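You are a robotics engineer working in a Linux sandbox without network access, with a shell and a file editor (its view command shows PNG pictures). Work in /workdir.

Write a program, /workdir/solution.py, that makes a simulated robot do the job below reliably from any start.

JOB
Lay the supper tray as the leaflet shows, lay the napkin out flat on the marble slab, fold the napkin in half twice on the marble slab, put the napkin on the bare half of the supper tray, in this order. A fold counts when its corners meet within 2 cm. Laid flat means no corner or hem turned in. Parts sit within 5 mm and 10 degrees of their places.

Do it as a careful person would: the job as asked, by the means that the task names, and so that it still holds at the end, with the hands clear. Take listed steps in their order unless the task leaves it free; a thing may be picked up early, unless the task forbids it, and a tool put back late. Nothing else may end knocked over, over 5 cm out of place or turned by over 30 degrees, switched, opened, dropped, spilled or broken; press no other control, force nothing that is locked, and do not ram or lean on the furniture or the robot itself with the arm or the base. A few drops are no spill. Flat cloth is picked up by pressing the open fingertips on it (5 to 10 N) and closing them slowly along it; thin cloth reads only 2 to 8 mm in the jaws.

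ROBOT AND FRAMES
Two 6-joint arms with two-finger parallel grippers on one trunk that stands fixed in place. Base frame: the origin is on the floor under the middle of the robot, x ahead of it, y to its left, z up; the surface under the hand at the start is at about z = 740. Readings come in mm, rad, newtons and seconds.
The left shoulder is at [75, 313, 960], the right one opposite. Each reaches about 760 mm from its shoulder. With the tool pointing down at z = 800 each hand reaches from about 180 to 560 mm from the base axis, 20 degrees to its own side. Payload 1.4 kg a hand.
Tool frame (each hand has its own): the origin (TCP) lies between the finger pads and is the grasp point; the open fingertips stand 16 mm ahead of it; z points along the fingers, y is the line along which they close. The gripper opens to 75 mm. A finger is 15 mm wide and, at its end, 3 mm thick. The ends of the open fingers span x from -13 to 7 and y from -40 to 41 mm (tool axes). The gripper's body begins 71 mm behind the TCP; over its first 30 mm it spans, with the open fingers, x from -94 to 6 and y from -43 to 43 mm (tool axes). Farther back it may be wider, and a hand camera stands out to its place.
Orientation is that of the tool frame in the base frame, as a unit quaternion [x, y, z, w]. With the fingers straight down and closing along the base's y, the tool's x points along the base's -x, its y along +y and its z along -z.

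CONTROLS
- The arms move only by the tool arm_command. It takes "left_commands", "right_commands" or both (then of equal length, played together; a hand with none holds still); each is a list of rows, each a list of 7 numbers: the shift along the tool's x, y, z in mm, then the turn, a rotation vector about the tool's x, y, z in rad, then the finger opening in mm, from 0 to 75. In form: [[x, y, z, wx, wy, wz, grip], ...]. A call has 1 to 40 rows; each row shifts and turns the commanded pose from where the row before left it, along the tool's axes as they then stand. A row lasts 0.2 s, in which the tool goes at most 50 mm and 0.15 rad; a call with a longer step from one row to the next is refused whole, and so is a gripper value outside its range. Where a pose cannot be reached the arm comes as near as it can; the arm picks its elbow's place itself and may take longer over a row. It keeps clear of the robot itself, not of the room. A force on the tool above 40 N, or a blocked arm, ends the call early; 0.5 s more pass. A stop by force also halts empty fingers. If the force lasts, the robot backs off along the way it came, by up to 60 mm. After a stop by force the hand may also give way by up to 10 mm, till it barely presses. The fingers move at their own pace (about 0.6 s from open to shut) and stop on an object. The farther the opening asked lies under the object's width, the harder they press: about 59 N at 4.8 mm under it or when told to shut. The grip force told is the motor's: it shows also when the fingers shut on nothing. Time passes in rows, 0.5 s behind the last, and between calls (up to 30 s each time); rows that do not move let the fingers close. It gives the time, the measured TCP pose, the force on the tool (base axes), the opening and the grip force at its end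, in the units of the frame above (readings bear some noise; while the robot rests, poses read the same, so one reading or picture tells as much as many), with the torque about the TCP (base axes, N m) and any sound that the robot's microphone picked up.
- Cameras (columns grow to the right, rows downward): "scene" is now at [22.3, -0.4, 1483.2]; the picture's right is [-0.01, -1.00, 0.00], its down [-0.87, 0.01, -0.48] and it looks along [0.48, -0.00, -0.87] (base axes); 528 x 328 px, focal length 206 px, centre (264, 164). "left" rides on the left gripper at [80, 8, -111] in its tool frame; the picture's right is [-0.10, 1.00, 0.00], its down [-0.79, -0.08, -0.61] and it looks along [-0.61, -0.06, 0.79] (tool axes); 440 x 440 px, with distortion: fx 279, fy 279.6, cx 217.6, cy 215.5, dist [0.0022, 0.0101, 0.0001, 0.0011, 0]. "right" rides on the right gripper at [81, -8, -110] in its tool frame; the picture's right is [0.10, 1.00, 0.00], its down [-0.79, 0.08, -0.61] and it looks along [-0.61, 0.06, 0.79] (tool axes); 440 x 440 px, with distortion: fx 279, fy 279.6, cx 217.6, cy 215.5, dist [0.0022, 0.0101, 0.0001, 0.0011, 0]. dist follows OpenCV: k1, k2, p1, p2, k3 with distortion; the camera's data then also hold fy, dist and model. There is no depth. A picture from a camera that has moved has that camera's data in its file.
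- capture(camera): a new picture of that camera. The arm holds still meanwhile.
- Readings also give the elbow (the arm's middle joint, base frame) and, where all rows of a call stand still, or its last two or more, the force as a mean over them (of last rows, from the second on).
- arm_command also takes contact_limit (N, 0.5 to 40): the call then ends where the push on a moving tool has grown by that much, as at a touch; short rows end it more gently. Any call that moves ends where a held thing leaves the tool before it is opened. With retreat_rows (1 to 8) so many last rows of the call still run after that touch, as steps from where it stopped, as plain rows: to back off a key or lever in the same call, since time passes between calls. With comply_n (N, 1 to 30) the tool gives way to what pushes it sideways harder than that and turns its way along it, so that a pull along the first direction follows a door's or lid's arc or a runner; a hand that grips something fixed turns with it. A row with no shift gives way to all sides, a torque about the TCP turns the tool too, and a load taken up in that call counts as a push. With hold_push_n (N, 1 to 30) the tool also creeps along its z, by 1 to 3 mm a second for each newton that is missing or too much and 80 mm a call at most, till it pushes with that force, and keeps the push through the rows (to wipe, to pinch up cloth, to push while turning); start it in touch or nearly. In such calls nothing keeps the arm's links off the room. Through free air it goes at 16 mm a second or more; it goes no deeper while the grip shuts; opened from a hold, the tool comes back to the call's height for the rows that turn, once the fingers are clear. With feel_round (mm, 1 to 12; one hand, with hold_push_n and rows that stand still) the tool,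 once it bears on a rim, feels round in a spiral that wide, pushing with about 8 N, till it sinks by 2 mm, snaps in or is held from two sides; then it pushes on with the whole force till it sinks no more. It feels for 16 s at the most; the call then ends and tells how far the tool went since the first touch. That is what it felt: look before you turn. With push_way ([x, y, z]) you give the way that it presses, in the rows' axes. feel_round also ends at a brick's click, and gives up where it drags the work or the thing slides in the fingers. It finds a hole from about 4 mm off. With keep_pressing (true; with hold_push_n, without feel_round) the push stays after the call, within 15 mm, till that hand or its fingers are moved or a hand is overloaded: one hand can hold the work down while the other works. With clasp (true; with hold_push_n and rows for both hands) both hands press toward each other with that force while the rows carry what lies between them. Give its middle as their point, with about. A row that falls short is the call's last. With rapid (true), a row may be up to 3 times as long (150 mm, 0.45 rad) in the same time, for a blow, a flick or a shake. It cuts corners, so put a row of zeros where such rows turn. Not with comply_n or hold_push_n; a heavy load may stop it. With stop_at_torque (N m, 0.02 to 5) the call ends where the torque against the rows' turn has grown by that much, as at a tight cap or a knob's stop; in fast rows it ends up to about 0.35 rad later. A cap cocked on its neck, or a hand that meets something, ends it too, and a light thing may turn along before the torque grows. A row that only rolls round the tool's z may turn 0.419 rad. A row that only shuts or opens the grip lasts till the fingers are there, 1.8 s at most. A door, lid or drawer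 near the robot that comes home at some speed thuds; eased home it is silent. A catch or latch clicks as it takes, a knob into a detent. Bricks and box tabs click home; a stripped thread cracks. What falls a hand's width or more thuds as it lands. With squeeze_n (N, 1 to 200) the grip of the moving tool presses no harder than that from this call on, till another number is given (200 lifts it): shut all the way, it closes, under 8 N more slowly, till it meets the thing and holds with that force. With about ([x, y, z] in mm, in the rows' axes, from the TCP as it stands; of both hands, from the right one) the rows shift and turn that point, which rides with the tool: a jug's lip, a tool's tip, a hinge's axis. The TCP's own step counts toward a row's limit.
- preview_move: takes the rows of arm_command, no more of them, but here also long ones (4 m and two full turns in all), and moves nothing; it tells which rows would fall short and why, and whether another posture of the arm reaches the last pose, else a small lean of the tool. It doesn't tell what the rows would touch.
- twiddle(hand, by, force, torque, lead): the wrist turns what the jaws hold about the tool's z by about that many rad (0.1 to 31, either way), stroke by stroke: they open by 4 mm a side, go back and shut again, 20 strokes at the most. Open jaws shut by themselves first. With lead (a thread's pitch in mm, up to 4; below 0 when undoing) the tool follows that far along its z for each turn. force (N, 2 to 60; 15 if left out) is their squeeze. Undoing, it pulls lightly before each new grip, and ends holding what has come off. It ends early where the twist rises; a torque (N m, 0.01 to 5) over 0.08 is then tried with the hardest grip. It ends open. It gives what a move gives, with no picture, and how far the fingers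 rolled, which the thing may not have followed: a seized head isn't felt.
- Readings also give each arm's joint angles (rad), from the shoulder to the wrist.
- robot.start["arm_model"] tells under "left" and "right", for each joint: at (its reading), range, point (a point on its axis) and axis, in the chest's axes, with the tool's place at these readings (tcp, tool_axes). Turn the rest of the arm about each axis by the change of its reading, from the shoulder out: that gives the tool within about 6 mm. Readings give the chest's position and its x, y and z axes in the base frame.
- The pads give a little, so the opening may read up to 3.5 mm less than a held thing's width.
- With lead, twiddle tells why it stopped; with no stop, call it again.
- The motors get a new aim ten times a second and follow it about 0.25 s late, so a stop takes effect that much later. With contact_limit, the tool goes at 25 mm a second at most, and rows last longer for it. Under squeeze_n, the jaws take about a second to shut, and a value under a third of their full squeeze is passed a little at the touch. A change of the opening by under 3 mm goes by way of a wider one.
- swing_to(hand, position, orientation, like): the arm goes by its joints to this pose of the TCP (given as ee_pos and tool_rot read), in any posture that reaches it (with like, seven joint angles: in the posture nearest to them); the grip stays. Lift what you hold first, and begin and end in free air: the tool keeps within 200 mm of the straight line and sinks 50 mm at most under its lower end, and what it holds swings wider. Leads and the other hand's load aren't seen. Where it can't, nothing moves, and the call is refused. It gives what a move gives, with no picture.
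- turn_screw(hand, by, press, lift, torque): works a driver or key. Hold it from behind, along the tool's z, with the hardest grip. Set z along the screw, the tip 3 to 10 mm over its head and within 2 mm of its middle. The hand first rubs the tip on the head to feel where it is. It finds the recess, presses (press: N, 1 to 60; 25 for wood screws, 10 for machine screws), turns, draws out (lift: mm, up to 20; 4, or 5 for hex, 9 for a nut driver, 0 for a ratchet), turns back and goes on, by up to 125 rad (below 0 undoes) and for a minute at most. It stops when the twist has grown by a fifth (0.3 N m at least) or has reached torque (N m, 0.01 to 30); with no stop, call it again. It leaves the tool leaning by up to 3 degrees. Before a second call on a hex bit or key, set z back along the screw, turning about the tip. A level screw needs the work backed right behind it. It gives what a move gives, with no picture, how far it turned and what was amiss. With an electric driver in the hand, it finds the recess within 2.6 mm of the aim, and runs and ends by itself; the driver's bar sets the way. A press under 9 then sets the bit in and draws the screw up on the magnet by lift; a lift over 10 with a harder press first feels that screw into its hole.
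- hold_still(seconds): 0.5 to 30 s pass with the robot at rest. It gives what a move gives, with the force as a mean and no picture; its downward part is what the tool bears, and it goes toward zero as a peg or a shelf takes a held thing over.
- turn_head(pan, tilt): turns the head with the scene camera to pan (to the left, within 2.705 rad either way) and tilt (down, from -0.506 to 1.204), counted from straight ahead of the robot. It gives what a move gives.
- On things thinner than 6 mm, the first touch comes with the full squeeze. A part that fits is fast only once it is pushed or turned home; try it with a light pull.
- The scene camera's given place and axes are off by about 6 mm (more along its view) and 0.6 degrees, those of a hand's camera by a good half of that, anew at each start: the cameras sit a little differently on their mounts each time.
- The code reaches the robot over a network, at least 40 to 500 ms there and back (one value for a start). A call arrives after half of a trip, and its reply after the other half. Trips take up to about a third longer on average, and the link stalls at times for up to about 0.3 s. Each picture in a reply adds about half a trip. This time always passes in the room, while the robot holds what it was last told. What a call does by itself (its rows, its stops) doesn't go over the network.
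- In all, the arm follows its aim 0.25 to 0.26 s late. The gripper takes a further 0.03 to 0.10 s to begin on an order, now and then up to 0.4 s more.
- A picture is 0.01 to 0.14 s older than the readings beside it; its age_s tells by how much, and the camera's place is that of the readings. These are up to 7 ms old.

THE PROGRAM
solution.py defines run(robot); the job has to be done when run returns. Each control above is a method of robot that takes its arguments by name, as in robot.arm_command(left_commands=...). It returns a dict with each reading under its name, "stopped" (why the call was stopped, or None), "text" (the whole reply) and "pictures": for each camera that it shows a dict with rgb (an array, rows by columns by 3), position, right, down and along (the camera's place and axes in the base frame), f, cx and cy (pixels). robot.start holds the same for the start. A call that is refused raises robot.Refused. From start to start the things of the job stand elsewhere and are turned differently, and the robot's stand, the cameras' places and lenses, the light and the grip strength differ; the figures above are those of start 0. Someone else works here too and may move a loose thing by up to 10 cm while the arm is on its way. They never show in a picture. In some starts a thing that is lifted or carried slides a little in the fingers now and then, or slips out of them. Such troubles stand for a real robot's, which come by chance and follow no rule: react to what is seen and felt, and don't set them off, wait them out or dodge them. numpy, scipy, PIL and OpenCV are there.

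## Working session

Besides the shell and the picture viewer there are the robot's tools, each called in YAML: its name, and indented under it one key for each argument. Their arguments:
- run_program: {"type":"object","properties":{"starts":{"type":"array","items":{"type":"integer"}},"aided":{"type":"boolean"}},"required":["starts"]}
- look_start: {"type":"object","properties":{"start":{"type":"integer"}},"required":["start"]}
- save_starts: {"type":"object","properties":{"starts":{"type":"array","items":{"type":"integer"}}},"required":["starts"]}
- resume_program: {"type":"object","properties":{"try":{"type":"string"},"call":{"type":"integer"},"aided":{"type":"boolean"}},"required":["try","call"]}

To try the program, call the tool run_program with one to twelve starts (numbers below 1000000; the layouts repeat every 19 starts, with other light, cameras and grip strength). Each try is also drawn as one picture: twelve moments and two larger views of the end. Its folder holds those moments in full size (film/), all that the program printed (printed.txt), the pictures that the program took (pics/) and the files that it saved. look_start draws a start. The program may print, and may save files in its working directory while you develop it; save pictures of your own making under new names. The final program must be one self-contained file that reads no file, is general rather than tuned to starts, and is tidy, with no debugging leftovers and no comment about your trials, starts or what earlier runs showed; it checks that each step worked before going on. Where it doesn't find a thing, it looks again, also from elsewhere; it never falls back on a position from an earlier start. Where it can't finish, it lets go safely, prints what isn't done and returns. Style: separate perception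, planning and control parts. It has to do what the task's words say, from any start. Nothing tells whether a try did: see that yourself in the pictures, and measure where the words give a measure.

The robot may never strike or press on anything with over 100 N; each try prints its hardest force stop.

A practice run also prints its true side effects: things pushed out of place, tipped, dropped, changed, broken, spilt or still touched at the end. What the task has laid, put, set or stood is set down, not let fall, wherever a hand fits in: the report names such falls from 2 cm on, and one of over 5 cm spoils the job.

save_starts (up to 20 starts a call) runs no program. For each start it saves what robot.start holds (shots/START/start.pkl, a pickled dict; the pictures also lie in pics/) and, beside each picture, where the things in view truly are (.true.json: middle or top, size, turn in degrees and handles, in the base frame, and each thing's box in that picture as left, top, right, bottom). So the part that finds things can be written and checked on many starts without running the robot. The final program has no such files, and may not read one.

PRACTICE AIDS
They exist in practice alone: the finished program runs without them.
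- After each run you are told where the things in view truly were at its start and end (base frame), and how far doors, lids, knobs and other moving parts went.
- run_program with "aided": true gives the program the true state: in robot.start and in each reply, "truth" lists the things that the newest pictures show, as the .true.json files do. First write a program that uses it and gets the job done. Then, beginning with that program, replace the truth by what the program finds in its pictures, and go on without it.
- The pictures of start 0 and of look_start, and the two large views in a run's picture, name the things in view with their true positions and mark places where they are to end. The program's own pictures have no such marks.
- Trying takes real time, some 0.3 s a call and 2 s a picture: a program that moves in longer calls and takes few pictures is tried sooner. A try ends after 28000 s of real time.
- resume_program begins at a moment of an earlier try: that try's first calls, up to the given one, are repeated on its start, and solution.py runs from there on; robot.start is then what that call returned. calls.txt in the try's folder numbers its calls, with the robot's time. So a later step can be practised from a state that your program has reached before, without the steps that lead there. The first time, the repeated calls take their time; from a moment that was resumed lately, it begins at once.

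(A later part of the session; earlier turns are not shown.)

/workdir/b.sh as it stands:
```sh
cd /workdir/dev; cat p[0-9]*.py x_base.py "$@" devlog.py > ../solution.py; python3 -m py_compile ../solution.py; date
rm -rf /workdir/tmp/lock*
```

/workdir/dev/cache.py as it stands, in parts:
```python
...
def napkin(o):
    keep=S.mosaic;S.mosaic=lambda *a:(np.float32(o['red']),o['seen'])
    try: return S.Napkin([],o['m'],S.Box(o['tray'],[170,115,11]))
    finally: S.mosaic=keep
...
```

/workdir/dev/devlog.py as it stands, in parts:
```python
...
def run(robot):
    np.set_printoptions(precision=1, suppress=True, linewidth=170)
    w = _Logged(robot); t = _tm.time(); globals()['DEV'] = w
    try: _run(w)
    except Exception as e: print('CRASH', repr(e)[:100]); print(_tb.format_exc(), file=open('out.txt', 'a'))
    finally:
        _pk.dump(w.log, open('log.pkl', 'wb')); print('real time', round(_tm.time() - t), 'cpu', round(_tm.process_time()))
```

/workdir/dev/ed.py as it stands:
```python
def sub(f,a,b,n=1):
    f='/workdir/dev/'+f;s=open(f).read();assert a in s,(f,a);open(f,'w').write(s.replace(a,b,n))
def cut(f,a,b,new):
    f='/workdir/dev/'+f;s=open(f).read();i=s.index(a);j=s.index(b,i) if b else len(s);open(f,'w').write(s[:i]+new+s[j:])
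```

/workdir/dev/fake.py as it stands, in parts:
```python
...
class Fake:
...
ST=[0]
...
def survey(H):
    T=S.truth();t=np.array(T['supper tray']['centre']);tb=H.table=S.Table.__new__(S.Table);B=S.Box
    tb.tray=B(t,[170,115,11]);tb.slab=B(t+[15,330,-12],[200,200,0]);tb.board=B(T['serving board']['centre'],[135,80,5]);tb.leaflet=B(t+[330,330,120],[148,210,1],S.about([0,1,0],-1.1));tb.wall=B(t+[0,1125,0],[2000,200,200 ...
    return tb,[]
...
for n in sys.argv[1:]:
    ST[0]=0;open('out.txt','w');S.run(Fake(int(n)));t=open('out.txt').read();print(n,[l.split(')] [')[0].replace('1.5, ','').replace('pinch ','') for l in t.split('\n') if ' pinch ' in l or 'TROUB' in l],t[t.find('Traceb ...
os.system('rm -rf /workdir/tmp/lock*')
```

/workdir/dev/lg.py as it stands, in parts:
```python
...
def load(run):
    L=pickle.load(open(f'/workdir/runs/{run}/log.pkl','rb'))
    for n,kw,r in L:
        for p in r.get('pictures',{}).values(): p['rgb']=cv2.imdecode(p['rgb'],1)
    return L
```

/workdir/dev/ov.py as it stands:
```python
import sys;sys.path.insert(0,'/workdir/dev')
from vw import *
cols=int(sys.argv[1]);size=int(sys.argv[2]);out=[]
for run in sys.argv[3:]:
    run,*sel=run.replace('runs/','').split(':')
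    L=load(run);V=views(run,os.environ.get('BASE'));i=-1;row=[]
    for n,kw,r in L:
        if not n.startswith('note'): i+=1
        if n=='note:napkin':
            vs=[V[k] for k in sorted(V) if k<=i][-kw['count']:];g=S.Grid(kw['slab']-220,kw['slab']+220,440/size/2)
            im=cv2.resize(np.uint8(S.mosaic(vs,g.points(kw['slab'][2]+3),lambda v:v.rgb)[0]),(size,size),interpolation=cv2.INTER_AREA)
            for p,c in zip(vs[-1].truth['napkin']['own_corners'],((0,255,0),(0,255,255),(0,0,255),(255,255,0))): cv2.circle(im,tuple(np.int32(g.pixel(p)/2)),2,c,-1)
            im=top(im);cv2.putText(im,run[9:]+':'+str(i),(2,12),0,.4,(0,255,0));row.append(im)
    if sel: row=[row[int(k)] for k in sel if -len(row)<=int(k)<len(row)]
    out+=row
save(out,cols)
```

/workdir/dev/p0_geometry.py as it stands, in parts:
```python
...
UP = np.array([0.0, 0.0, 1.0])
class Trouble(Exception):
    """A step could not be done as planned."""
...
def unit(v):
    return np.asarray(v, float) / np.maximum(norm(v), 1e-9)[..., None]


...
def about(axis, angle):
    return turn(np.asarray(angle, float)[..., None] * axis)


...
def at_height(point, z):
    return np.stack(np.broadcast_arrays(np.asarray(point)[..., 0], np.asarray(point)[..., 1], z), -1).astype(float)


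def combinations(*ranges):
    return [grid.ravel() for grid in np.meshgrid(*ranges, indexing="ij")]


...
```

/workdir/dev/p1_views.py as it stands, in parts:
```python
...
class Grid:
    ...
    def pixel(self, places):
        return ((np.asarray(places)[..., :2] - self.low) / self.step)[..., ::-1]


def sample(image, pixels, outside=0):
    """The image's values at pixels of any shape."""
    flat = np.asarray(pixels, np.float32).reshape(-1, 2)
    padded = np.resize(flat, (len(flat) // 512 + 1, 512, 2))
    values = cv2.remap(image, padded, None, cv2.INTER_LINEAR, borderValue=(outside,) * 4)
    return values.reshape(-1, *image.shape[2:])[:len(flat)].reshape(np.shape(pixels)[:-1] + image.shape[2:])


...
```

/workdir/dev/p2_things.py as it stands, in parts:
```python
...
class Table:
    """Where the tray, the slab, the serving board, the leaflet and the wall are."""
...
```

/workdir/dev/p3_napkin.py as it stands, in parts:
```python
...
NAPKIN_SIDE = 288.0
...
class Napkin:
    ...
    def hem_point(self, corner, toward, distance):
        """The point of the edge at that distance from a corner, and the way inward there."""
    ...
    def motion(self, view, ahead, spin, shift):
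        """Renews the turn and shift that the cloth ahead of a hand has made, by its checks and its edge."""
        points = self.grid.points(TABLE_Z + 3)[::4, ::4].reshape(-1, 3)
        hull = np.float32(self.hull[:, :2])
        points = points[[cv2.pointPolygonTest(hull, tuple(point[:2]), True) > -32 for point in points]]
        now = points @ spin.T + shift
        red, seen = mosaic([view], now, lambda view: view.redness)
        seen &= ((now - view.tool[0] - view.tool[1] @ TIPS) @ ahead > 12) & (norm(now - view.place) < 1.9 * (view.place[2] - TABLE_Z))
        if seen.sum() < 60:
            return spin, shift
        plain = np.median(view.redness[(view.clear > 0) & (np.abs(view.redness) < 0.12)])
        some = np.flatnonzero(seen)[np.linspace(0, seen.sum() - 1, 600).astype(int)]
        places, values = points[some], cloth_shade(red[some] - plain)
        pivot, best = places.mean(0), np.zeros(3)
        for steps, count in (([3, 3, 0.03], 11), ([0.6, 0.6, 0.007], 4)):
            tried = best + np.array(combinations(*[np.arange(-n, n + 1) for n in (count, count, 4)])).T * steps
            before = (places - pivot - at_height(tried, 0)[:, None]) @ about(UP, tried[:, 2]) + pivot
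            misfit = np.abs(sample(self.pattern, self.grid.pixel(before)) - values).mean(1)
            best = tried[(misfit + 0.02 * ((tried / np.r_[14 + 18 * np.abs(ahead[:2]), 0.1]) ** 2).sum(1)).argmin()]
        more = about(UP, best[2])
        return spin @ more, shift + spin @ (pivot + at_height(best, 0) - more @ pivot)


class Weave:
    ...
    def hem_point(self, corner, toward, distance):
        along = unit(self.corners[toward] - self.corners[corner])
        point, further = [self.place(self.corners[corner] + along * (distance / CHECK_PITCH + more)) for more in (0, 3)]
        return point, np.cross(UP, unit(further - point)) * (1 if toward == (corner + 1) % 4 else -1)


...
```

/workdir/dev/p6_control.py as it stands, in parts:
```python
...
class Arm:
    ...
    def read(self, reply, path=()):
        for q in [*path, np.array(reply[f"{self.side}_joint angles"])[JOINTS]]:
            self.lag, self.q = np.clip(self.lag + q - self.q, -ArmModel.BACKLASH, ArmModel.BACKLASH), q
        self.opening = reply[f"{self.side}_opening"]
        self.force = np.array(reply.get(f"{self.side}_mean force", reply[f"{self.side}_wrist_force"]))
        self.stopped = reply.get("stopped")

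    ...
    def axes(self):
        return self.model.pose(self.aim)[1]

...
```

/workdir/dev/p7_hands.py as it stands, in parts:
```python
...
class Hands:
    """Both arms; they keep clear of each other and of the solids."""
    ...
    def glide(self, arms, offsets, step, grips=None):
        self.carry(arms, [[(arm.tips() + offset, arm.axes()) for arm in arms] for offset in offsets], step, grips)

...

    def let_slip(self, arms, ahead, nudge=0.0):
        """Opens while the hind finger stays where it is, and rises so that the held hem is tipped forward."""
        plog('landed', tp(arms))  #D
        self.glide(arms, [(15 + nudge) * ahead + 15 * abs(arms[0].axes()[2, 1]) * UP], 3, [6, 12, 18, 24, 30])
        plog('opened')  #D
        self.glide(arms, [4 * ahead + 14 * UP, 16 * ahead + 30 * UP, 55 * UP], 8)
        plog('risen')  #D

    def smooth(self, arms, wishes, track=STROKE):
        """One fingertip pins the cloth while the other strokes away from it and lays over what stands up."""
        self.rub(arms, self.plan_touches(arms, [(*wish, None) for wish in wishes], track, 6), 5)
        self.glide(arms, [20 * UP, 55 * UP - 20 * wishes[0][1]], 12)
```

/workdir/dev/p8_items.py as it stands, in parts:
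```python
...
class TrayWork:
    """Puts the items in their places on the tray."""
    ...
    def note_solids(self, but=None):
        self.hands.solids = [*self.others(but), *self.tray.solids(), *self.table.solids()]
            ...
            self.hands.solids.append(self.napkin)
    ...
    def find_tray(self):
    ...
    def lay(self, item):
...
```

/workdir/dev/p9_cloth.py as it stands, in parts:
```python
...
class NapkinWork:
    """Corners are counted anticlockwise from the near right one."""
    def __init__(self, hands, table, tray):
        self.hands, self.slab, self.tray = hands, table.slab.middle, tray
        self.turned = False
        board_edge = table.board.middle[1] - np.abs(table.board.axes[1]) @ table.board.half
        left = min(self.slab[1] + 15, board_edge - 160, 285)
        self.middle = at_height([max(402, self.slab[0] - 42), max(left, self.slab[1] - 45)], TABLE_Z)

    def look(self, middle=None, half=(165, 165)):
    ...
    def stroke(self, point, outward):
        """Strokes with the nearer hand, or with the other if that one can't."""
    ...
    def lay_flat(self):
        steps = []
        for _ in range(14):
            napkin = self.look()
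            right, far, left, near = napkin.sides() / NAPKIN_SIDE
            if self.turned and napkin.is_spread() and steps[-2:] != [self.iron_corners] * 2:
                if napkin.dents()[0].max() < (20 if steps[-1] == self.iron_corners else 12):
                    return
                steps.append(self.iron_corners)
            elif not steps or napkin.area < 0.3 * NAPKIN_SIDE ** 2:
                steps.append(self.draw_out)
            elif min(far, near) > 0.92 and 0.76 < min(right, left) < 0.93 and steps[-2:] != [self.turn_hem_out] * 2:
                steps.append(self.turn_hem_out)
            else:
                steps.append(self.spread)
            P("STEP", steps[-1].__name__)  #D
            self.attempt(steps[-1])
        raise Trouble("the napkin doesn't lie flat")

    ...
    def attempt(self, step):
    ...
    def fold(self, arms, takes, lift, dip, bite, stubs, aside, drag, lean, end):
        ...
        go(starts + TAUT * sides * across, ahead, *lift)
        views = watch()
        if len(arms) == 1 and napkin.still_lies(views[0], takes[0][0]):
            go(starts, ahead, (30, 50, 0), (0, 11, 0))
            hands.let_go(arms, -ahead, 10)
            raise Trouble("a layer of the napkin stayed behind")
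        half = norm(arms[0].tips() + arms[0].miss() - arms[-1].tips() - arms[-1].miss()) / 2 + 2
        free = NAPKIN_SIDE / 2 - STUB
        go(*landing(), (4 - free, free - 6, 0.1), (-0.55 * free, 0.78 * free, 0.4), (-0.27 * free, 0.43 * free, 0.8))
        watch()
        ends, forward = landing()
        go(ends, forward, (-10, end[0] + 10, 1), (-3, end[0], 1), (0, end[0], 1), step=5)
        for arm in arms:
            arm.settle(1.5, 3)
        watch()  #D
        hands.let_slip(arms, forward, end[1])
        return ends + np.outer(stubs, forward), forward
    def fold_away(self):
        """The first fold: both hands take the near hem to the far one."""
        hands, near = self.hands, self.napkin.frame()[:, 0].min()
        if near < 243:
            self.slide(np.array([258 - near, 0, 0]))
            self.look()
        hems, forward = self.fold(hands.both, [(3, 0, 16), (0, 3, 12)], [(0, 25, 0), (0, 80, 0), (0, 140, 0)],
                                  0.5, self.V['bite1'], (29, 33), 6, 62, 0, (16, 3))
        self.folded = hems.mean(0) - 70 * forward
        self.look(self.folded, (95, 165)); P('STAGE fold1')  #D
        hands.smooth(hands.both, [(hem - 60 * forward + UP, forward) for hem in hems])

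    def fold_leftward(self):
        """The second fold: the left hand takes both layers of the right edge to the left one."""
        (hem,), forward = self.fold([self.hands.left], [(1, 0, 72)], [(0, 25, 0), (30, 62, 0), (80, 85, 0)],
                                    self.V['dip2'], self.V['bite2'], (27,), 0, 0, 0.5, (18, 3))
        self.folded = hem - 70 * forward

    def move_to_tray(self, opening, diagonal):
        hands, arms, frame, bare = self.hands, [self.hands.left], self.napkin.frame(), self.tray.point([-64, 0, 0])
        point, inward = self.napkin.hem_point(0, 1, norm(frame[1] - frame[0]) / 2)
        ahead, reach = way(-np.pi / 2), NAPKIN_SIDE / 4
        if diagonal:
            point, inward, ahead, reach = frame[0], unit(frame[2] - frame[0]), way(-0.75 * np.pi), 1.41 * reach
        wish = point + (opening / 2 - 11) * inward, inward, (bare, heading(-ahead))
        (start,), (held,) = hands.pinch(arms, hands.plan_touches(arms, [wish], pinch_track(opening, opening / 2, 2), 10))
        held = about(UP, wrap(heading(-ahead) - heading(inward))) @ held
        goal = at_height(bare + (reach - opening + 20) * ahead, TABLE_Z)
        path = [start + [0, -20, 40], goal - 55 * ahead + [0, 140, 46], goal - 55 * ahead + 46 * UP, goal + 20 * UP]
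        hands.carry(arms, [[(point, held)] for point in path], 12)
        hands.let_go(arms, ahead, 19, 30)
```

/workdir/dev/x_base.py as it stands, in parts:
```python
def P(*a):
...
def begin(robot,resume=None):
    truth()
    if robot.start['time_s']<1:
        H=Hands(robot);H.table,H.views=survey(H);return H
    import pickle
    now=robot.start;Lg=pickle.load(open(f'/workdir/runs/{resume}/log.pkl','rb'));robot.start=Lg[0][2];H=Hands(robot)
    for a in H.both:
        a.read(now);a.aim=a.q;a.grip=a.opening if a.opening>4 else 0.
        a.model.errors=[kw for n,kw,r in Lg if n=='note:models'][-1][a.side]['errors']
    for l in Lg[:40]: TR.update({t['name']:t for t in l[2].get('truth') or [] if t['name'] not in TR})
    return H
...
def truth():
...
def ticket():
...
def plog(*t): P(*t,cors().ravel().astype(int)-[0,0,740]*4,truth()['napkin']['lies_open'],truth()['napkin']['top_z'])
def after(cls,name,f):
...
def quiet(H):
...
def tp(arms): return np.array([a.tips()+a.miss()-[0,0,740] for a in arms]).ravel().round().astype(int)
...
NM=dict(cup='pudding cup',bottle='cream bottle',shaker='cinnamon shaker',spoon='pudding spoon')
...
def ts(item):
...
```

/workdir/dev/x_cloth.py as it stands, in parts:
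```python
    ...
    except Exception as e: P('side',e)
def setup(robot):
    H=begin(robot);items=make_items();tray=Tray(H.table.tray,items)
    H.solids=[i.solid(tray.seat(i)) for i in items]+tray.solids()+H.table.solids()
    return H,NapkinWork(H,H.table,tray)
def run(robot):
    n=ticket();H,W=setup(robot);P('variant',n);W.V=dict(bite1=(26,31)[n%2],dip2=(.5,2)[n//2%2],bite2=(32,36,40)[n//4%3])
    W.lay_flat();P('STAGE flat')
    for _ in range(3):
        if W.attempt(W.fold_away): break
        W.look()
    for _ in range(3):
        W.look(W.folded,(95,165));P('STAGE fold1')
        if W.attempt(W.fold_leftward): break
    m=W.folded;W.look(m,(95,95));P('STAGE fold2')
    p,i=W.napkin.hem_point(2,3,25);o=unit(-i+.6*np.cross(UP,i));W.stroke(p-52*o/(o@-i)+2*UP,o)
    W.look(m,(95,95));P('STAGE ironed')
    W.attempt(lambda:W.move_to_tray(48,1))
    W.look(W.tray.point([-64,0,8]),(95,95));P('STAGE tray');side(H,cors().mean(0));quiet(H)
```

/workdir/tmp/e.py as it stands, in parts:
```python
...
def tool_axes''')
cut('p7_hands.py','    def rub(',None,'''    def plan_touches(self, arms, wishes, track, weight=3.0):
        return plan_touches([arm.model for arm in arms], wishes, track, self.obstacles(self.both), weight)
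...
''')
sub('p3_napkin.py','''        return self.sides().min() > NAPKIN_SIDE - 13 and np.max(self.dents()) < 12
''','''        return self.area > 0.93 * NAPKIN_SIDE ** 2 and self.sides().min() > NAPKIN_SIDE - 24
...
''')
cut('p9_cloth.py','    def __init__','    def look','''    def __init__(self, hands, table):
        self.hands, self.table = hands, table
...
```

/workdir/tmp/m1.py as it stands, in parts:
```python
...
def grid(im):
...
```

View /workdir/tmp/a.png

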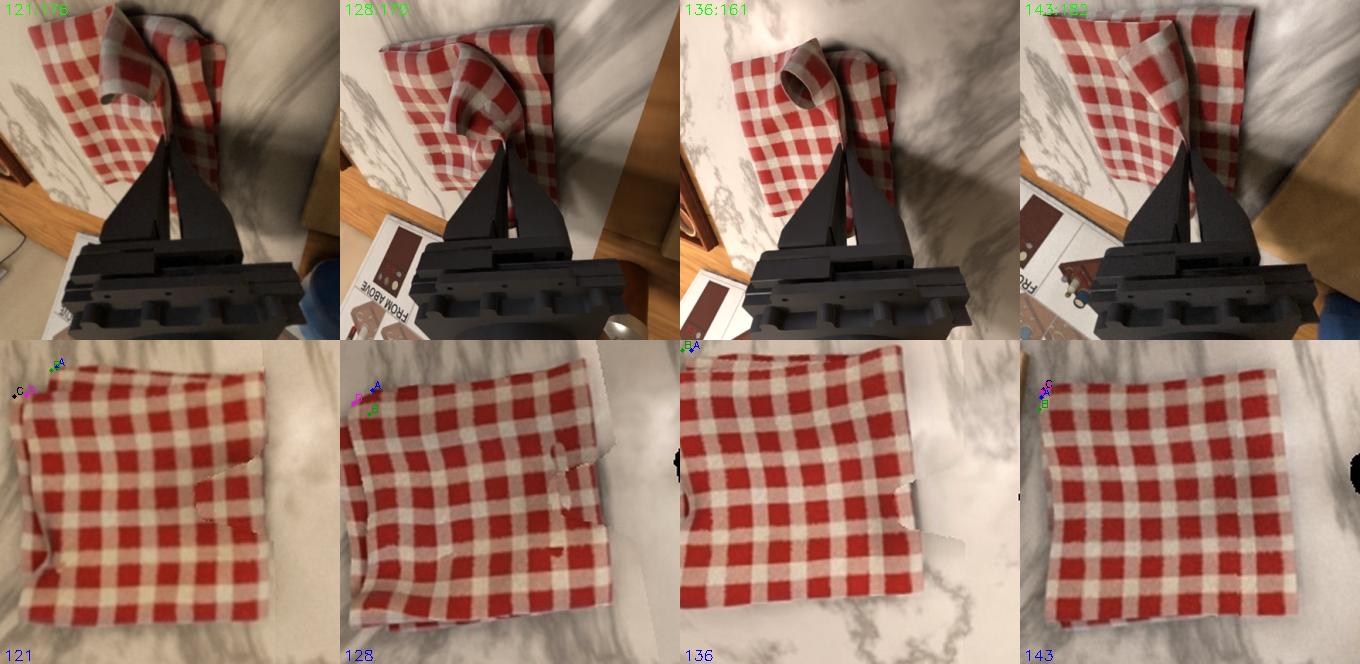

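```bash
cd /workdir/dev; python3 - <<'EOF'
from ed import *
cut('p3_napkin.py','        for steps, count in','        more = about','''
        def misfit(tried):
            before = (places - pivot - at_height(tried, 0)[:, None]) @ about(UP, tried[:, 2]) + pivot
            unlikely = 0.02 * ((tried / np.r_[14 + 18 * np.abs(ahead[:2]), 0.1]) ** 2).sum(1)
            return np.abs(sample(self.pattern, self.grid.pixel(before)) - values).mean(1) + unlikely

        for steps, count in (([3, 3, 0.03], 11), ([0.6, 0.6, 0.007], 4)):
            tried = best + np.array(combinations(*[np.arange(-n, n + 1) for n in (count, count, 4)])).T * steps
            best = tried[np.concatenate([misfit(part) for part in np.array_split(tried, 16)]).argmin()]
''')
cut('p7_hands.py','    def let_slip','    def smooth','''    def let_slip(self, arms, ahead, nudge=0.0):
        """Opens while the hind finger stays where it is, and rises so that the held hem is tipped forward."""
        plog('landed', tp(arms), round(arms[0].axes()[2, 1], 2))  #D
        lean = abs(arms[0].axes()[2, 1])
        self.glide(arms, [(15 + nudge) * ahead + 15 * lean * UP], 3, [6, 12, 18, 24, 30])
        plog('opened')  #D
        clear = 20 * lean ** 3 * ahead
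        self.glide(arms, [clear + 4 * ahead + 14 * (1 - lean ** 3) * UP, clear + 16 * ahead + 30 * UP, clear + 55 * UP], 8)
        plog('risen')  #D

''')
sub('p9_cloth.py',"[(1, 0, 72)]","[(1, 0, self.V['inset'])]")
sub('p9_cloth.py',"(27,), 0, 0, 0.5, (18, 3))","(self.V['stub'],), -3, 0, self.V['lean'], (self.V['z'], 3))")
sub('p9_cloth.py',"(4 - free, free - 6, 0.1), (-0.55 * free, 0.78 * free, 0.4), (-0.27 * free, 0.43 * free, 0.8)","(4 - free, free - 6, 0.2), (-0.55 * free, 0.78 * free, 0.55), (-0.27 * free, 0.43 * free, 0.9)")
s=open('x_cloth.py').read()
open('x_base.py','a').write(s[:s.index('def run')].replace('def setup(robot):\n    H=begin(robot);','''def setup(robot,resume=None):
    H=begin(robot,resume)
    if robot.start['time_s']>1:
        T=truth();t=np.array(T['supper tray']['centre']);tb=H.table=Table.__new__(Table);B=Box
        tb.tray=B(t,[170,115,11]);tb.slab=B(t+[15,330,-12],[200,200,0]);tb.board=B(at_height(T['serving board']['centre'],745),[135,80,5],about(UP,np.radians(T['serving board']['yaw']+90)));tb.leaflet=B(t+[350,330,120],[148,210,1],about([0,1,0],-1.1));tb.wall=B(t+[0,1125,0],[2000,200,2000]);tb.unknown=B(t-[0,830,0],[600,500,160])
    '''))
open('x_cloth.py','w').write('\n'+s[s.index('def run'):])
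open('x_f2.py','w').write('''
def run(robot):
    n=ticket();H,W=setup(robot,'036_start136');P('variant',n)
    W.V=dict(dict(dip2=2,bite2=36,lean=1.1,z=18,stub=31,inset=72),**[{},dict(bite2=28),dict(dip2=.5),dict(lean=.5),dict(bite2=22),dict(lean=.8),dict(inset=55),dict(inset=88)][n])
    W.folded=at_height(truth()['napkin']['centre'],740)
    W.look(W.folded,(95,165));P('STAGE fold1')
    W.fold_leftward()
    m=W.folded;W.look(m,(95,95));P('STAGE fold2')
    p,i=W.napkin.hem_point(2,3,25);o=unit(-i+.6*np.cross(UP,i));W.stroke(p-52*o/(o@-i)+2*UP,o)
''')
EOF
cd ..; sh b.sh x_f2.py; grep -E "STAGE|smoothed" runs/036_start136/out.txt | cut -c1-100
```

```text
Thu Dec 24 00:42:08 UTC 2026
104 STAGE flat
134 STAGE fold1
143 smoothed [456 419   2 455 425   3 462 136   7 457 133   5] 0.51 761.0
148 STAGE fold1
167 STAGE fold2
172 smoothed [465 443   1 465 448   2 455 461  11 452 459  12] 0.26 766.0
176 STAGE ironed
191 STAGE tray
```

resume_program:
  try: "036_start136"
  call: 148
  aided: true

```text
start 136: the program ran to its end; ended at 333 s after 0 calls; force stops 0; side effects: none; picture: runs/037_start136/film.png
truly, at the start (base frame, mm): pudding cup middle [571.0, 608.0, 767.0], turned 56.0 degrees; cream bottle middle [408.0, 746.0, 759.0], turned -171.0 degrees; cinnamon shaker middle [336.0, 726.0, 755.0], turned 12.0 degrees; pudding spoon middle [304.0, 595.0, 765.0], turned -79.0 degrees; napkin middle [382.0, 313.0, 758.0], its own corners [[403.0, 391.0, 741.0], [413.0, 266.0, 741.0], [346.0, 211.0, 741.0], [269.0, 359.0, 741.0]], 32% lying open; bare half of the supper tray top [336.0, 0.0, 748.0], turned -90.0 degrees; supper tray middle [400.0, 0.0, 752.0], turned -90.0 degrees; serving board middle [398.0, 609.0, 750.0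], turned -79.0 degrees
truly, at the end (base frame, mm): pudding cup middle [571.0, 608.0, 767.0], turned 56.0 degrees; cream bottle middle [408.0, 746.0, 759.0], turned -171.0 degrees; cinnamon shaker middle [336.0, 726.0, 755.0], turned 12.0 degrees; pudding spoon middle [304.0, 595.0, 765.0], turned -79.0 degrees; napkin middle [388.0, 280.0, 742.0], its own corners [[456.0, 419.0, 742.0], [455.0, 425.0, 743.0], [462.0, 136.0, 747.0], [457.0, 133.0, 745.0]], 51% lying open; marble slab top [415.0, 330.0, 740.0], turned -90.0 degrees; bare half of the supper tray top [336.0, 0.0, 748.0], turned -90.0 degrees; left lid clip middle [435.0, -509.0, 833.0], turned to 70.0 degrees (shut 0.0, open 70.0); coaster middle [325.0, -395.0, 743.0], turned -90.0 degrees; daisy pitcher middle [475.0, -398.0, 800.0], turned -90.0 degrees; little cooker dial middle [333.0, -620.0, 777.0], turned to 0.0 degrees (shut 0.0, open 180.0); little crock middle [435.0, -620.0, 811.0], turned -90.0 degrees; little slow cooker middle [407.0, -620.0, 788.0], turned -90.0 degrees; supper tray leaflet middle [726.0, 229.0, 873.0], turned -80.0 degrees; serving board middle [398.0, 609.0, 750.0], turned -79.0 degrees; right lid clip middle [435.0, -730.0, 833.0], turned to 70.0 degrees (shut 0.0, open 70.0)
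truly, parts that move: left lid clip turns from 0 (shut) to 70 (open) degrees: 70 at the start, 70 to 70 on the way, 70 at the end; little cooker dial turns from 0 (shut) to 180 (open) degrees: 0 at the start, 0 to 0 on the way, 0 at the end; right lid clip turns from 0 (shut) to 70 (open) degrees: 70 at the start, 70 to 70 on the way, 70 at the end
CRASH AttributeError("'Hands' object has no attribute 'table'")
real time 0 cpu 1
```

resume_program:
  try: "036_start136"
  call: 148
  aided: true

```text
start 136: the program ran to its end; ended at 333 s after 0 calls; force stops 0; side effects: none; picture: runs/038_start136/film.png
truly, at the start (base frame, mm): pudding cup middle [571.0, 608.0, 767.0], turned 56.0 degrees; cream bottle middle [408.0, 746.0, 759.0], turned -171.0 degrees; cinnamon shaker middle [336.0, 726.0, 755.0], turned 12.0 degrees; pudding spoon middle [304.0, 595.0, 765.0], turned -79.0 degrees; napkin middle [382.0, 313.0, 758.0], its own corners [[403.0, 391.0, 741.0], [413.0, 266.0, 741.0], [346.0, 211.0, 741.0], [269.0, 359.0, 741.0]], 32% lying open; bare half of the supper tray top [336.0, 0.0, 748.0], turned -90.0 degrees; supper tray middle [400.0, 0.0, 752.0], turned -90.0 degrees; serving board middle [398.0, 609.0, 750.0], turned -79.0 degrees
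truly, at the end (base frame, mm): pudding cup middle [571.0, 608.0, 767.0], turned 56.0 degrees; cream bottle middle [408.0, 746.0, 759.0], turned -171.0 degrees; cinnamon shaker middle [336.0, 726.0, 755.0], turned 12.0 degrees; pudding spoon middle [304.0, 595.0, 765.0], turned -79.0 degrees; napkin middle [388.0, 280.0, 742.0], its own corners [[456.0, 419.0, 742.0], [455.0, 425.0, 743.0], [462.0, 136.0, 747.0], [457.0, 133.0, 745.0]], 51% lying open; marble slab top [415.0, 330.0, 740.0], turned -90.0 degrees; bare half of the supper tray top [336.0, 0.0, 748.0], turned -90.0 degrees; left lid clip middle [435.0, -509.0, 833.0], turned to 70.0 degrees (shut 0.0, open 70.0); coaster middle [325.0, -395.0, 743.0], turned -90.0 degrees; daisy pitcher middle [475.0, -398.0, 800.0], turned -90.0 degrees; little cooker dial middle [333.0, -620.0, 777.0], turned to 0.0 degrees (shut 0.0, open 180.0); little crock middle [435.0, -620.0, 811.0], turned -90.0 degrees; little slow cooker middle [407.0, -620.0, 788.0], turned -90.0 degrees; supper tray leaflet middle [726.0, 229.0, 873.0], turned -80.0 degrees; serving board middle [398.0, 609.0, 750.0], turned -79.0 degrees; right lid clip middle [435.0, -730.0, 833.0], turned to 70.0 degrees (shut 0.0, open 70.0)
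truly, parts that move: left lid clip turns from 0 (shut) to 70 (open) degrees: 70 at the start, 70 to 70 on the way, 70 at the end; little cooker dial turns from 0 (shut) to 180 (open) degrees: 0 at the start, 0 to 0 on the way, 0 at the end; right lid clip turns from 0 (shut) to 70 (open) degrees: 70 at the start, 70 to 70 on the way, 70 at the end
CRASH AttributeError("'Hands' object has no attribute 'table'")
real time 0 cpu 1
```

```bash
cd /workdir; cat runs/037*/out.txt | cut -c1-140
```

```text
Traceback (most recent call last):
  File "solution.py", line 2318, in run
    try: _run(w)
         ~~~~^^^
  File "solution.py", line 2286, in run
    n=ticket();H,W=setup(robot,'036_start136');P('variant',n)
                   ~~~~~^^^^^^^^^^^^^^^^^^^^^^
  File "solution.py", line 2281, in setup
    items=make_items();tray=Tray(H.table.tray,items)
                                 ^^^^^^^
AttributeError: 'Hands' object has no attribute 'table'
```

```bash
cd /workdir; tail -12 dev/x_base.py | cut -c1-200; wc -l solution.py; ls dev/p[0-9]*
```

```text
def side(H,c):
    try:
        q=plan_close_view(H.left.model,H.left.aim,c,[],[],H.room(H.left,75));H.travel(H.left,q[0],75);H.left.look()
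    except Exception as e: P('side',e)
def setup(robot,resume=None):
    H=begin(robot,resume)
    if robot.start['time_s']>1:
        T=truth();t=np.array(T['supper tray']['centre']);tb=H.table=Table.__new__(Table);B=Box
        tb.tray=B(t,[170,115,11]);tb.slab=B(t+[15,330,-12],[200,200,0]);tb.board=B(at_height(T['serving board']['centre'],745),[135,80,5],about(UP,np.radians(T['serving board']['yaw']+90)));tb.leaflet
    items=make_items();tray=Tray(H.table.tray,items)
    H.solids=[i.solid(tray.seat(i)) for i in items]+tray.solids()+H.table.solids()
    return H,NapkinWork(H,H.table,tray)
2321 solution.py
dev/p0_geometry.py
dev/p1_views.py
dev/p2_things.py
dev/p3_napkin.py
dev/p4_planning.py
dev/p5_a_itemplan.py
dev/p5_clothplan.py
dev/p6_control.py
dev/p7_hands.py
dev/p8_items.py
dev/p9_cloth.py
dev/p9z_job.py
```

```bash
cd /workdir; sed -i "s/    if robot.start\['time_s'\]>1:/    if not hasattr(H,'table'):/" dev/x_base.py; sh b.sh x_f2.py
```

```text
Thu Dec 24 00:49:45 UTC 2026
```

resume_program:
  try: "036_start136"
  call: 148
  aided: true

```text
start 136: the program ran to its end; ended at 333 s after 0 calls; force stops 0; side effects: none; picture: runs/039_start136/film.png
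truly, at the start (base frame, mm): pudding cup middle [571.0, 608.0, 767.0], turned 56.0 degrees; cream bottle middle [408.0, 746.0, 759.0], turned -171.0 degrees; cinnamon shaker middle [336.0, 726.0, 755.0], turned 12.0 degrees; pudding spoon middle [304.0, 595.0, 765.0], turned -79.0 degrees; napkin middle [382.0, 313.0, 758.0], its own corners [[403.0, 391.0, 741.0], [413.0, 266.0, 741.0], [346.0, 211.0, 741.0], [269.0, 359.0, 741.0]], 32% lying open; bare half of the supper tray top [336.0, 0.0, 748.0], turned -90.0 degrees; supper tray middle [400.0, 0.0, 752.0], turned -90.0 degrees; serving board middle [398.0, 609.0, 750.0], turned -79.0 degrees
truly, at the end (base frame, mm): pudding cup middle [571.0, 608.0, 767.0], turned 56.0 degrees; cream bottle middle [408.0, 746.0, 759.0], turned -171.0 degrees; cinnamon shaker middle [336.0, 726.0, 755.0], turned 12.0 degrees; pudding spoon middle [304.0, 595.0, 765.0], turned -79.0 degrees; napkin middle [388.0, 280.0, 742.0], its own corners [[456.0, 419.0, 742.0], [455.0, 425.0, 743.0], [462.0, 136.0, 747.0], [457.0, 133.0, 745.0]], 51% lying open; marble slab top [415.0, 330.0, 740.0], turned -90.0 degrees; bare half of the supper tray top [336.0, 0.0, 748.0], turned -90.0 degrees; left lid clip middle [435.0, -509.0, 833.0], turned to 70.0 degrees (shut 0.0, open 70.0); coaster middle [325.0, -395.0, 743.0], turned -90.0 degrees; daisy pitcher middle [475.0, -398.0, 800.0], turned -90.0 degrees; little cooker dial middle [333.0, -620.0, 777.0], turned to 0.0 degrees (shut 0.0, open 180.0); little crock middle [435.0, -620.0, 811.0], turned -90.0 degrees; little slow cooker middle [407.0, -620.0, 788.0], turned -90.0 degrees; supper tray leaflet middle [726.0, 229.0, 873.0], turned -80.0 degrees; serving board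 middle [398.0, 609.0, 750.0], turned -79.0 degrees; right lid clip middle [435.0, -730.0, 833.0], turned to 70.0 degrees (shut 0.0, open 70.0)
truly, parts that move: left lid clip turns from 0 (shut) to 70 (open) degrees: 70 at the start, 70 to 70 on the way, 70 at the end; little cooker dial turns from 0 (shut) to 180 (open) degrees: 0 at the start, 0 to 0 on the way, 0 at the end; right lid clip turns from 0 (shut) to 70 (open) degrees: 70 at the start, 70 to 70 on the way, 70 at the end
CRASH ValueError('matmul: Input operand 1 has a mismatch in its core dimension 0, with gufunc signature (n
real time 0 cpu 1
```

```bash
cd /workdir; cat runs/039*/out.txt | cut -c1-140
```

```text
0 variant 0
Traceback (most recent call last):
  File "solution.py", line 2318, in run
    try: _run(w)
         ~~~~^^^
  File "solution.py", line 2289, in run
    W.look(W.folded,(95,165));P('STAGE fold1')
    ~~~~~~^^^^^^^^^^^^^^^^^^^
  File "solution.py", line 2239, in new
    r=old(s,*a,**k);f(s,r,*a);return r
  File "solution.py", line 1968, in look
    self.views = hands.look_at(hands.left, points, 130 + 1.45 * max(half), 0)
                 ~~~~~~~~~~~~~^^^^^^^^^^^^^^^^^^^^^^^^^^^^^^^^^^^^^^^^^^^^^^^
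  File "solution.py", line 1610, in look_at
    example = View(self.robot.start["pictures"][arm.side], arm.model, arm.q, opening)
  File "solution.py", line 342, in __init__
    self.warmth, self.redness = logs @ np.float32([1, 0, -1]), logs @ np.float32([1, -2, 1])
                                ~~~~~^~~~~~~~~~~~~~~~~~~~~~~~
ValueError: matmul: Input operand 1 has a mismatch in its core dimension 0, with gufunc signature (n?,k),(k,m?)->(n?,m?) (size 3 is differen
```

```bash
cd /workdir/dev; python3 - <<'EOF'
from ed import *
sub('x_base.py',";H=Hands(robot)\n    for a in H.both:\n        a.read(now)",";H=Hands(robot)\n    for p in robot.start['pictures'].values(): p['rgb']=cv2.imdecode(p['rgb'],1)\n    for a in H.both:\n        a.read(now)")
sub('fake.py',"ST[0]=0;open('out.txt','w');S.run(Fake(int(n)))","ST[0]=int(os.environ.get('ST',0));open('out.txt','w');F=Fake(int(n));F.start['time_s']=9*ST[0];S.run(F)")
EOF
cd ..; sh b.sh x_f2.py; ST=4 python3 dev/fake.py 3; python3 -c "
import sys;sys.path.insert(0,'dev')
import pickle
L=[l for l in pickle.load(open('runs/039_start136/log.pkl','rb'))];print(L[0][2].keys())"
```

```text
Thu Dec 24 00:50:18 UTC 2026
real time 5 cpu 4
3 ['13 [(0, 0'] 

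dict_keys(['stopped', 'time_s', 'left_ee_pos', 'left_tool_rot', 'left_wrist_force', 'left_wrist_torque', 'left_opening', 'left_grasp_force', 'left_joint angles', 'left_elbow', 'right_ee_pos', 'right_tool_rot', 'right_wrist_force', 'right_wrist_torque', 'right_opening', 'right_grasp_force', 'right_joint angles', 'right_elbow', 'chest position', 'chest axes', 'taken', 'truth', 'pictures', 'arm_model'])
```

resume_program:
  try: "036_start136"
  call: 148
  aided: true

```text
start 136: the program ran to its end; ended at 405 s after 31 calls; force stops 0; side effects: none; picture: runs/040_start136/film.png
truly, at the start (base frame, mm): pudding cup middle [571.0, 608.0, 767.0], turned 56.0 degrees; cream bottle middle [408.0, 746.0, 759.0], turned -171.0 degrees; cinnamon shaker middle [336.0, 726.0, 755.0], turned 12.0 degrees; pudding spoon middle [304.0, 595.0, 765.0], turned -79.0 degrees; napkin middle [382.0, 313.0, 758.0], its own corners [[403.0, 391.0, 741.0], [413.0, 266.0, 741.0], [346.0, 211.0, 741.0], [269.0, 359.0, 741.0]], 32% lying open; bare half of the supper tray top [336.0, 0.0, 748.0], turned -90.0 degrees; supper tray middle [400.0, 0.0, 752.0], turned -90.0 degrees; serving board middle [398.0, 609.0, 750.0], turned -79.0 degrees
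truly, at the end (base frame, mm): cream bottle middle [408.0, 746.0, 759.0], turned -171.0 degrees; cinnamon shaker middle [336.0, 726.0, 755.0], turned 12.0 degrees; pudding spoon middle [304.0, 595.0, 765.0], turned -79.0 degrees; napkin middle [395.0, 370.0, 744.0], its own corners [[464.0, 436.0, 741.0], [464.0, 441.0, 741.0], [462.0, 445.0, 742.0], [460.0, 442.0, 744.0]], 27% lying open; marble slab top [415.0, 330.0, 740.0], turned -90.0 degrees; bare half of the supper tray top [336.0, 0.0, 748.0], turned -90.0 degrees; left lid clip middle [435.0, -509.0, 833.0], turned to 70.0 degrees (shut 0.0, open 70.0); serving board middle [398.0, 609.0, 750.0], turned -79.0 degrees; coaster middle [325.0, -395.0, 743.0], turned -90.0 degrees; daisy pitcher middle [475.0, -398.0, 800.0], turned -90.0 degrees; little cooker dial middle [333.0, -620.0, 777.0], turned to 0.0 degrees (shut 0.0, open 180.0); little crock middle [435.0, -620.0, 811.0], turned -90.0 degrees; little slow cooker middle [407.0, -620.0, 788.0], turned -90.0 degrees; supper tray leaflet middle [726.0, 229.0, 873.0], turned -80.0 degrees; right lid clip middle [435.0, -730.0, 833.0], turned to 70.0 degrees (shut 0.0, open 70.0); supper tray middle [400.0, 0.0, 752.0], turned -90.0 degrees
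truly, parts that move: left lid clip turns from 0 (shut) to 70 (open) degrees: 70 at the start, 70 to 70 on the way, 70 at the end; little cooker dial turns from 0 (shut) to 180 (open) degrees: 0 at the start, 0 to 0 on the way, 0 at the end; right lid clip turns from 0 (shut) to 70 (open) degrees: 70 at the start, 70 to 70 on the way, 70 at the end
real time 116 cpu 5
```

resume_program:
  try: "036_start136"
  call: 148
  aided: true

```text
start 136: the program ran to its end; ended at 400 s after 28 calls; force stops 0; side effects: none; picture: runs/041_start136/film.png
truly, at the start (base frame, mm): pudding cup middle [571.0, 608.0, 767.0], turned 56.0 degrees; cream bottle middle [408.0, 746.0, 759.0], turned -171.0 degrees; cinnamon shaker middle [336.0, 726.0, 755.0], turned 12.0 degrees; pudding spoon middle [304.0, 595.0, 765.0], turned -79.0 degrees; napkin middle [382.0, 313.0, 758.0], its own corners [[403.0, 391.0, 741.0], [413.0, 266.0, 741.0], [346.0, 211.0, 741.0], [269.0, 359.0, 741.0]], 32% lying open; bare half of the supper tray top [336.0, 0.0, 748.0], turned -90.0 degrees; supper tray middle [400.0, 0.0, 752.0], turned -90.0 degrees; serving board middle [398.0, 609.0, 750.0], turned -79.0 degrees
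truly, at the end (base frame, mm): cream bottle middle [408.0, 746.0, 759.0], turned -171.0 degrees; cinnamon shaker middle [336.0, 726.0, 755.0], turned 12.0 degrees; pudding spoon middle [304.0, 595.0, 765.0], turned -79.0 degrees; napkin middle [396.0, 370.0, 744.0], its own corners [[464.0, 436.0, 741.0], [464.0, 441.0, 741.0], [461.0, 445.0, 743.0], [459.0, 442.0, 745.0]], 26% lying open; marble slab top [415.0, 330.0, 740.0], turned -90.0 degrees; bare half of the supper tray top [336.0, 0.0, 748.0], turned -90.0 degrees; left lid clip middle [435.0, -509.0, 833.0], turned to 70.0 degrees (shut 0.0, open 70.0); serving board middle [398.0, 609.0, 750.0], turned -79.0 degrees; coaster middle [325.0, -395.0, 743.0], turned -90.0 degrees; daisy pitcher middle [475.0, -398.0, 800.0], turned -90.0 degrees; little cooker dial middle [333.0, -620.0, 777.0], turned to 0.0 degrees (shut 0.0, open 180.0); little crock middle [435.0, -620.0, 811.0], turned -90.0 degrees; little slow cooker middle [407.0, -620.0, 788.0], turned -90.0 degrees; supper tray leaflet middle [726.0, 229.0, 873.0], turned -80.0 degrees; right lid clip middle [435.0, -730.0, 833.0], turned to 70.0 degrees (shut 0.0, open 70.0); supper tray middle [400.0, 0.0, 752.0], turned -90.0 degrees
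truly, parts that move: left lid clip turns from 0 (shut) to 70 (open) degrees: 70 at the start, 70 to 70 on the way, 70 at the end; little cooker dial turns from 0 (shut) to 180 (open) degrees: 0 at the start, 0 to 0 on the way, 0 at the end; right lid clip turns from 0 (shut) to 70 (open) degrees: 70 at the start, 70 to 70 on the way, 70 at the end
real time 110 cpu 4
```

```bash
cd /workdir; python3 dev/f1.py '04*' 2; grep -h landed runs/04*/out.txt | cut -c1-60
```

```text
20 landed [377 389  19] -0.82 [454 416   2 453 421   3 444 3
17 landed [378 389  19] -0.82 [454 416   2 453 421   3 449 4
```

```bash
cd /workdir; python3 - <<'EOF'
import pickle,glob
for n in range(23,37):
  D=sorted(glob.glob(f'runs/0{n}_*/log.pkl'));o=[]
  for d in D:
    L=[l for l in pickle.load(open(d,'rb')) if not l[0].startswith('note')]
    for i,l in enumerate(L):
        s=l[2].get('stopped')
        if s and 'left the tool' in s: o.append((d[14:-8],i,s[15:28],[float(L[i-1][2].get(h+'_opening',-1)) for h in('left','right')],int(l[2]['left_ee_pos'][2])))
  print(n,len(D),o)
EOF
python3 dev/ov.py 5 270 036_start140:1:2:3:4:13
```

```text
23 12 [('14', 91, '13 (left hand', [1.7, 2.0], 966)]
24 12 [('27', 63, '5 (right hand', [2.2, 0.0], 770), ('7', 47, '13 (left hand', [49.8, 74.7], 756)]
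25 12 []
26 11 [('10', 187, '5 (left hand)', [0.0, 26.6], 769), ('17', 45, '15 (left hand', [50.2, 74.9], 756), ('20', 45, '16 (left hand', [50.2, 74.9], 757), ('20', 91, '4 (left hand)', [0.0, 1.7], 770)]
27 12 [('13', 105, '4 (left hand)', [0.0, 1.8], 765), ('29', 61, '3 (right hand', [0.0, 0.0], 976), ('8', 47, '13 (left hand', [50.0, 74.5], 755)]
28 12 [('14', 145, '9 (right hand', [-1.0, -1.0], 783), ('17', 45, '15 (left hand', [50.2, 74.9], 757), ('17', 92, '4 (left hand)', [0.0, 1.5], 763), ('32', 60, '4 (right hand', [6.4, 0.0], 769)]
29 12 [('13', 62, '22 (right han', [40.0, 40.0], 756), ('17', 58, '4 (right hand', [2.3, 0.0], 771), ('17', 148, '5 (right hand', [1.9, 0.0], 767), ('21', 61, '4 (right hand', [1.6, 0.0], 768), ('36', 60, '4 (right hand', [9.0, 0.0], 769)]
30 4 []
31 8 [('11', 408, '10 (right han', [-1.0, -1.0], 978), ('2', 82, '8 (right hand', [-1.0, -1.0], 975), ('2', 336, '9 (left hand)', [-1.0, -1.0], 849)]
32 10 [('13', 86, '10 (left hand', [-1.0, -1.0], 859)]
33 12 []
34 12 [('17', 98, '5 (right hand', [1.5, 1.5], 772), ('21', 46, '14 (left hand', [49.9, 74.9], 755)]
35 12 [('78', 47, '18 (left hand', [49.5, 75.0], 755)]
36 11 [('117', 47, '16 (left hand', [49.7, 75.0], 756), ('140', 64, '9 (right hand', [2.1, 1.8], 917)]
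```

View /workdir/tmp/a.png

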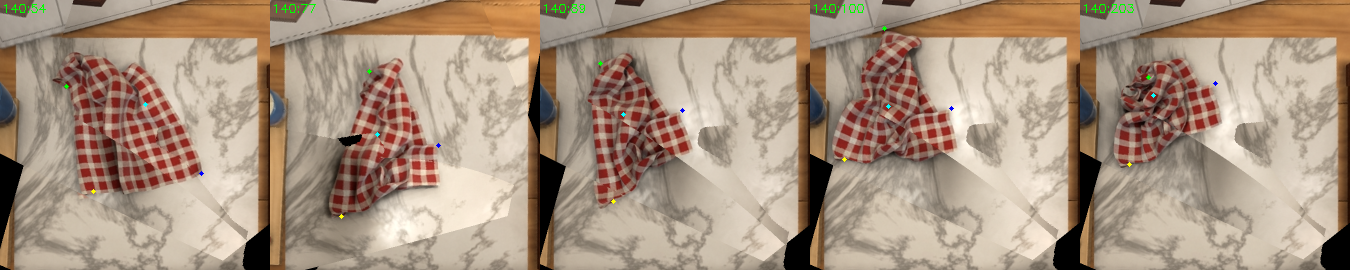

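```bash
cd /workdir/dev; python3 sv.py 036 tray 120 125 1 5
```

```text
(no output)
```

View /workdir/tmp/a.png

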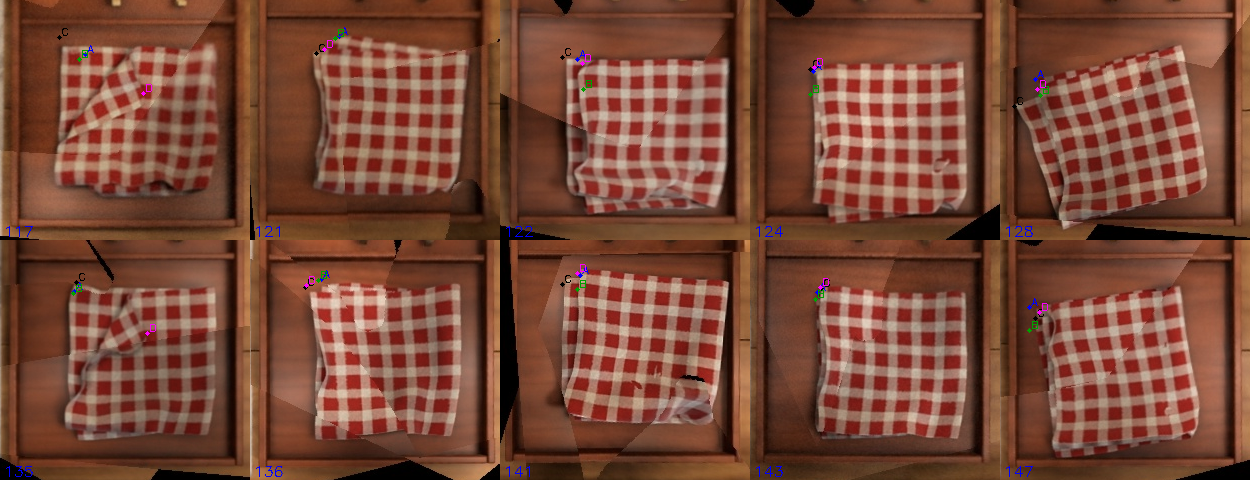

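```bash
cd /workdir/dev; python3 - <<'EOF'
from ed import *
f='p9_cloth.py'
sub(f,"elif not steps or napkin.area < 0.3 * NAPKIN_SIDE ** 2:","elif not steps or napkin.area < 0.6 * NAPKIN_SIDE ** 2 and steps[-3:] == [self.spread] * 3:")
sub(f,"self.V['bite1'], (29, 33), 6","28, (21, 34), 6")
sub(f,"self.tray.point([-64, 0, 0])\n        point","self.tray.point([-56, 11, 0])\n        point")
open(f,'a').write('''
    def fold_twice(self):
        for step, half in ((self.fold_away, (165, 165)), (self.fold_leftward, (95, 165))):
            for _ in range(4):
                if self.attempt(step):
                    break
                self.look(self.folded, half)
            else:
                raise Trouble("the napkin can't be folded")
''')
sub(f,"        hands.smooth(hands.both, [(hem - 60 * forward + UP, forward) for hem in hems])\n","""        self.attempt(lambda: hands.smooth(hands.both, [(hem - 60 * forward + UP, forward) for hem in hems]))
        self.look(self.folded, (95, 165))
        P('STAGE fold1')  #D
""")
sub(f,"        self.look(self.folded, (95, 165)); P('STAGE fold1')  #D\n","")
sub(f,"        self.folded = hem - 70 * forward\n","""        self.folded = hem - 70 * forward
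        self.look(self.folded, (95, 95))
        P('STAGE fold2')  #D
        point, inward = self.napkin.hem_point(2, 3, 25)
        outward = unit(0.6 * np.cross(UP, inward) - inward)
        self.stroke(point - 60 * outward + 2 * UP, outward)
        self.look(self.folded, (95, 95))
        P('STAGE ironed')  #D
""")
sub(f,"        self.turned = False\n","        self.turned, self.folded = False, None\n")
open('p9z_job.py','a').write('''

def run(robot):
    hands = Hands(robot)
    undone = ["lay the tray", "lay the napkin flat", "fold it twice", "put it on the tray"]
    try:
        table, views = survey(hands)
        tray_work = TrayWork(hands, table, views)
        tray_work.lay_all()
        undone.pop(0)
        napkin_work = NapkinWork(hands, table, tray_work.tray)
        for step in (napkin_work.lay_flat, napkin_work.fold_twice, napkin_work.put_on_tray):
            step()
            undone.pop(0)
    except (Trouble, robot.Refused) as trouble:
        print(f"Not done: {', '.join(undone)} ({trouble})")
    finish(hands, tray_work)  #D
''')
open('p8_items.py','a').write('''
    def lay_all(self):
        self.find_tray()
        for item in self.items:
            self.lay(item)
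        self.napkin = None
        self.note_solids()
''')
open(f,'a').write('''
    def put_on_tray(self):
        self.attempt(lambda: self.move_to_tray(*self.V['move']))
        self.look(self.tray.point([-64, 0, 8]), (95, 95))
        P('STAGE tray')  #D
''')
open('x_base.py','a').write('''after(NapkinWork,'lay_flat',lambda *a:P('STAGE flat'))
def finish(H,W):
    for it in W.items: P('END',it.name,ts(it),truth()[NM[it.name]]['tilt'],truth()[NM[it.name]]['yaw'])
    quiet(H)
''')
open('x_full.py','w').write('''
n=ticket()
NapkinWork.V=dict(dip2=2,bite2=(28,34)[n%2],lean=1.1,z=18,stub=31,inset=72,move=((48,1),(40,0))[n//2%2])
before(TrayWork,'lay_all',lambda s:P('variant',n))
''')
open('x_cloth.py','w').write('''
def run(robot):
    H,W=setup(robot);P('variant',n);W.lay_flat();W.fold_twice();W.put_on_tray();quiet(H)
''')
sub('devlog.py',"'cpu', round(_tm.process_time()))","'cpu', round(_tm.process_time()), 'MB', __import__('resource').getrusage(0).ru_maxrss // 1000)")
EOF
cd ..; sh b.sh x_full.py x_cloth.py; python3 dev/fake.py 0 9; ls dev
```

```text
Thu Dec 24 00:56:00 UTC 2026
real time 13 cpu 14 MB 296
0 ['13 [(-38, 0', '28 [(88, -9), (120, 15', '60 [(0, 10), (-44, -4', '90 [(90, 0), (90, 5', '127 [(0, 0', '158 [(-44, 0'] 

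real time 13 cpu 27 MB 307
9 ['13 [(-38, 0', '28 [(88, 0), (98, 40', '60 [(0, 20), (45, 15', '88 [(90, 0), (90, 5', '125 [(0, 0', '156 [(-44, 0'] 

ba.py
bundle.py
cache.py
devlog.py
ed.py
f1.py
fake.py
fake2.py
fit.py
fit2.py
fl.py
g.sh
kin0.py
lag.py
lays.py
lg.py
ov.py
oz.py
p0_geometry.py
p1_views.py
p2_things.py
p3_napkin.py
p4_planning.py
p5_a_itemplan.py
p5_clothplan.py
p6_control.py
p7_hands.py
p8_items.py
p9_cloth.py
p9z_job.py
pv.py
reg.py
reg2.py
rel.py
resid.py
sets.py
st.py
stiff.py
stops.py
sv.py
t_find.py
t_hold.py
t_items.py
t_plan.py
t_plan2.py
t_prof.py
t_seat.py
t_table.py
t_tray.py
t_tray2.py
vw.py
wp.py
x_base.py
x_cal.py
x_close.py
x_cloth.py
x_clothlib.py
x_f2.py
x_full.py
x_items.py
x_lib2.py
x_meas.py
x_pin.py
x_prev.py
```

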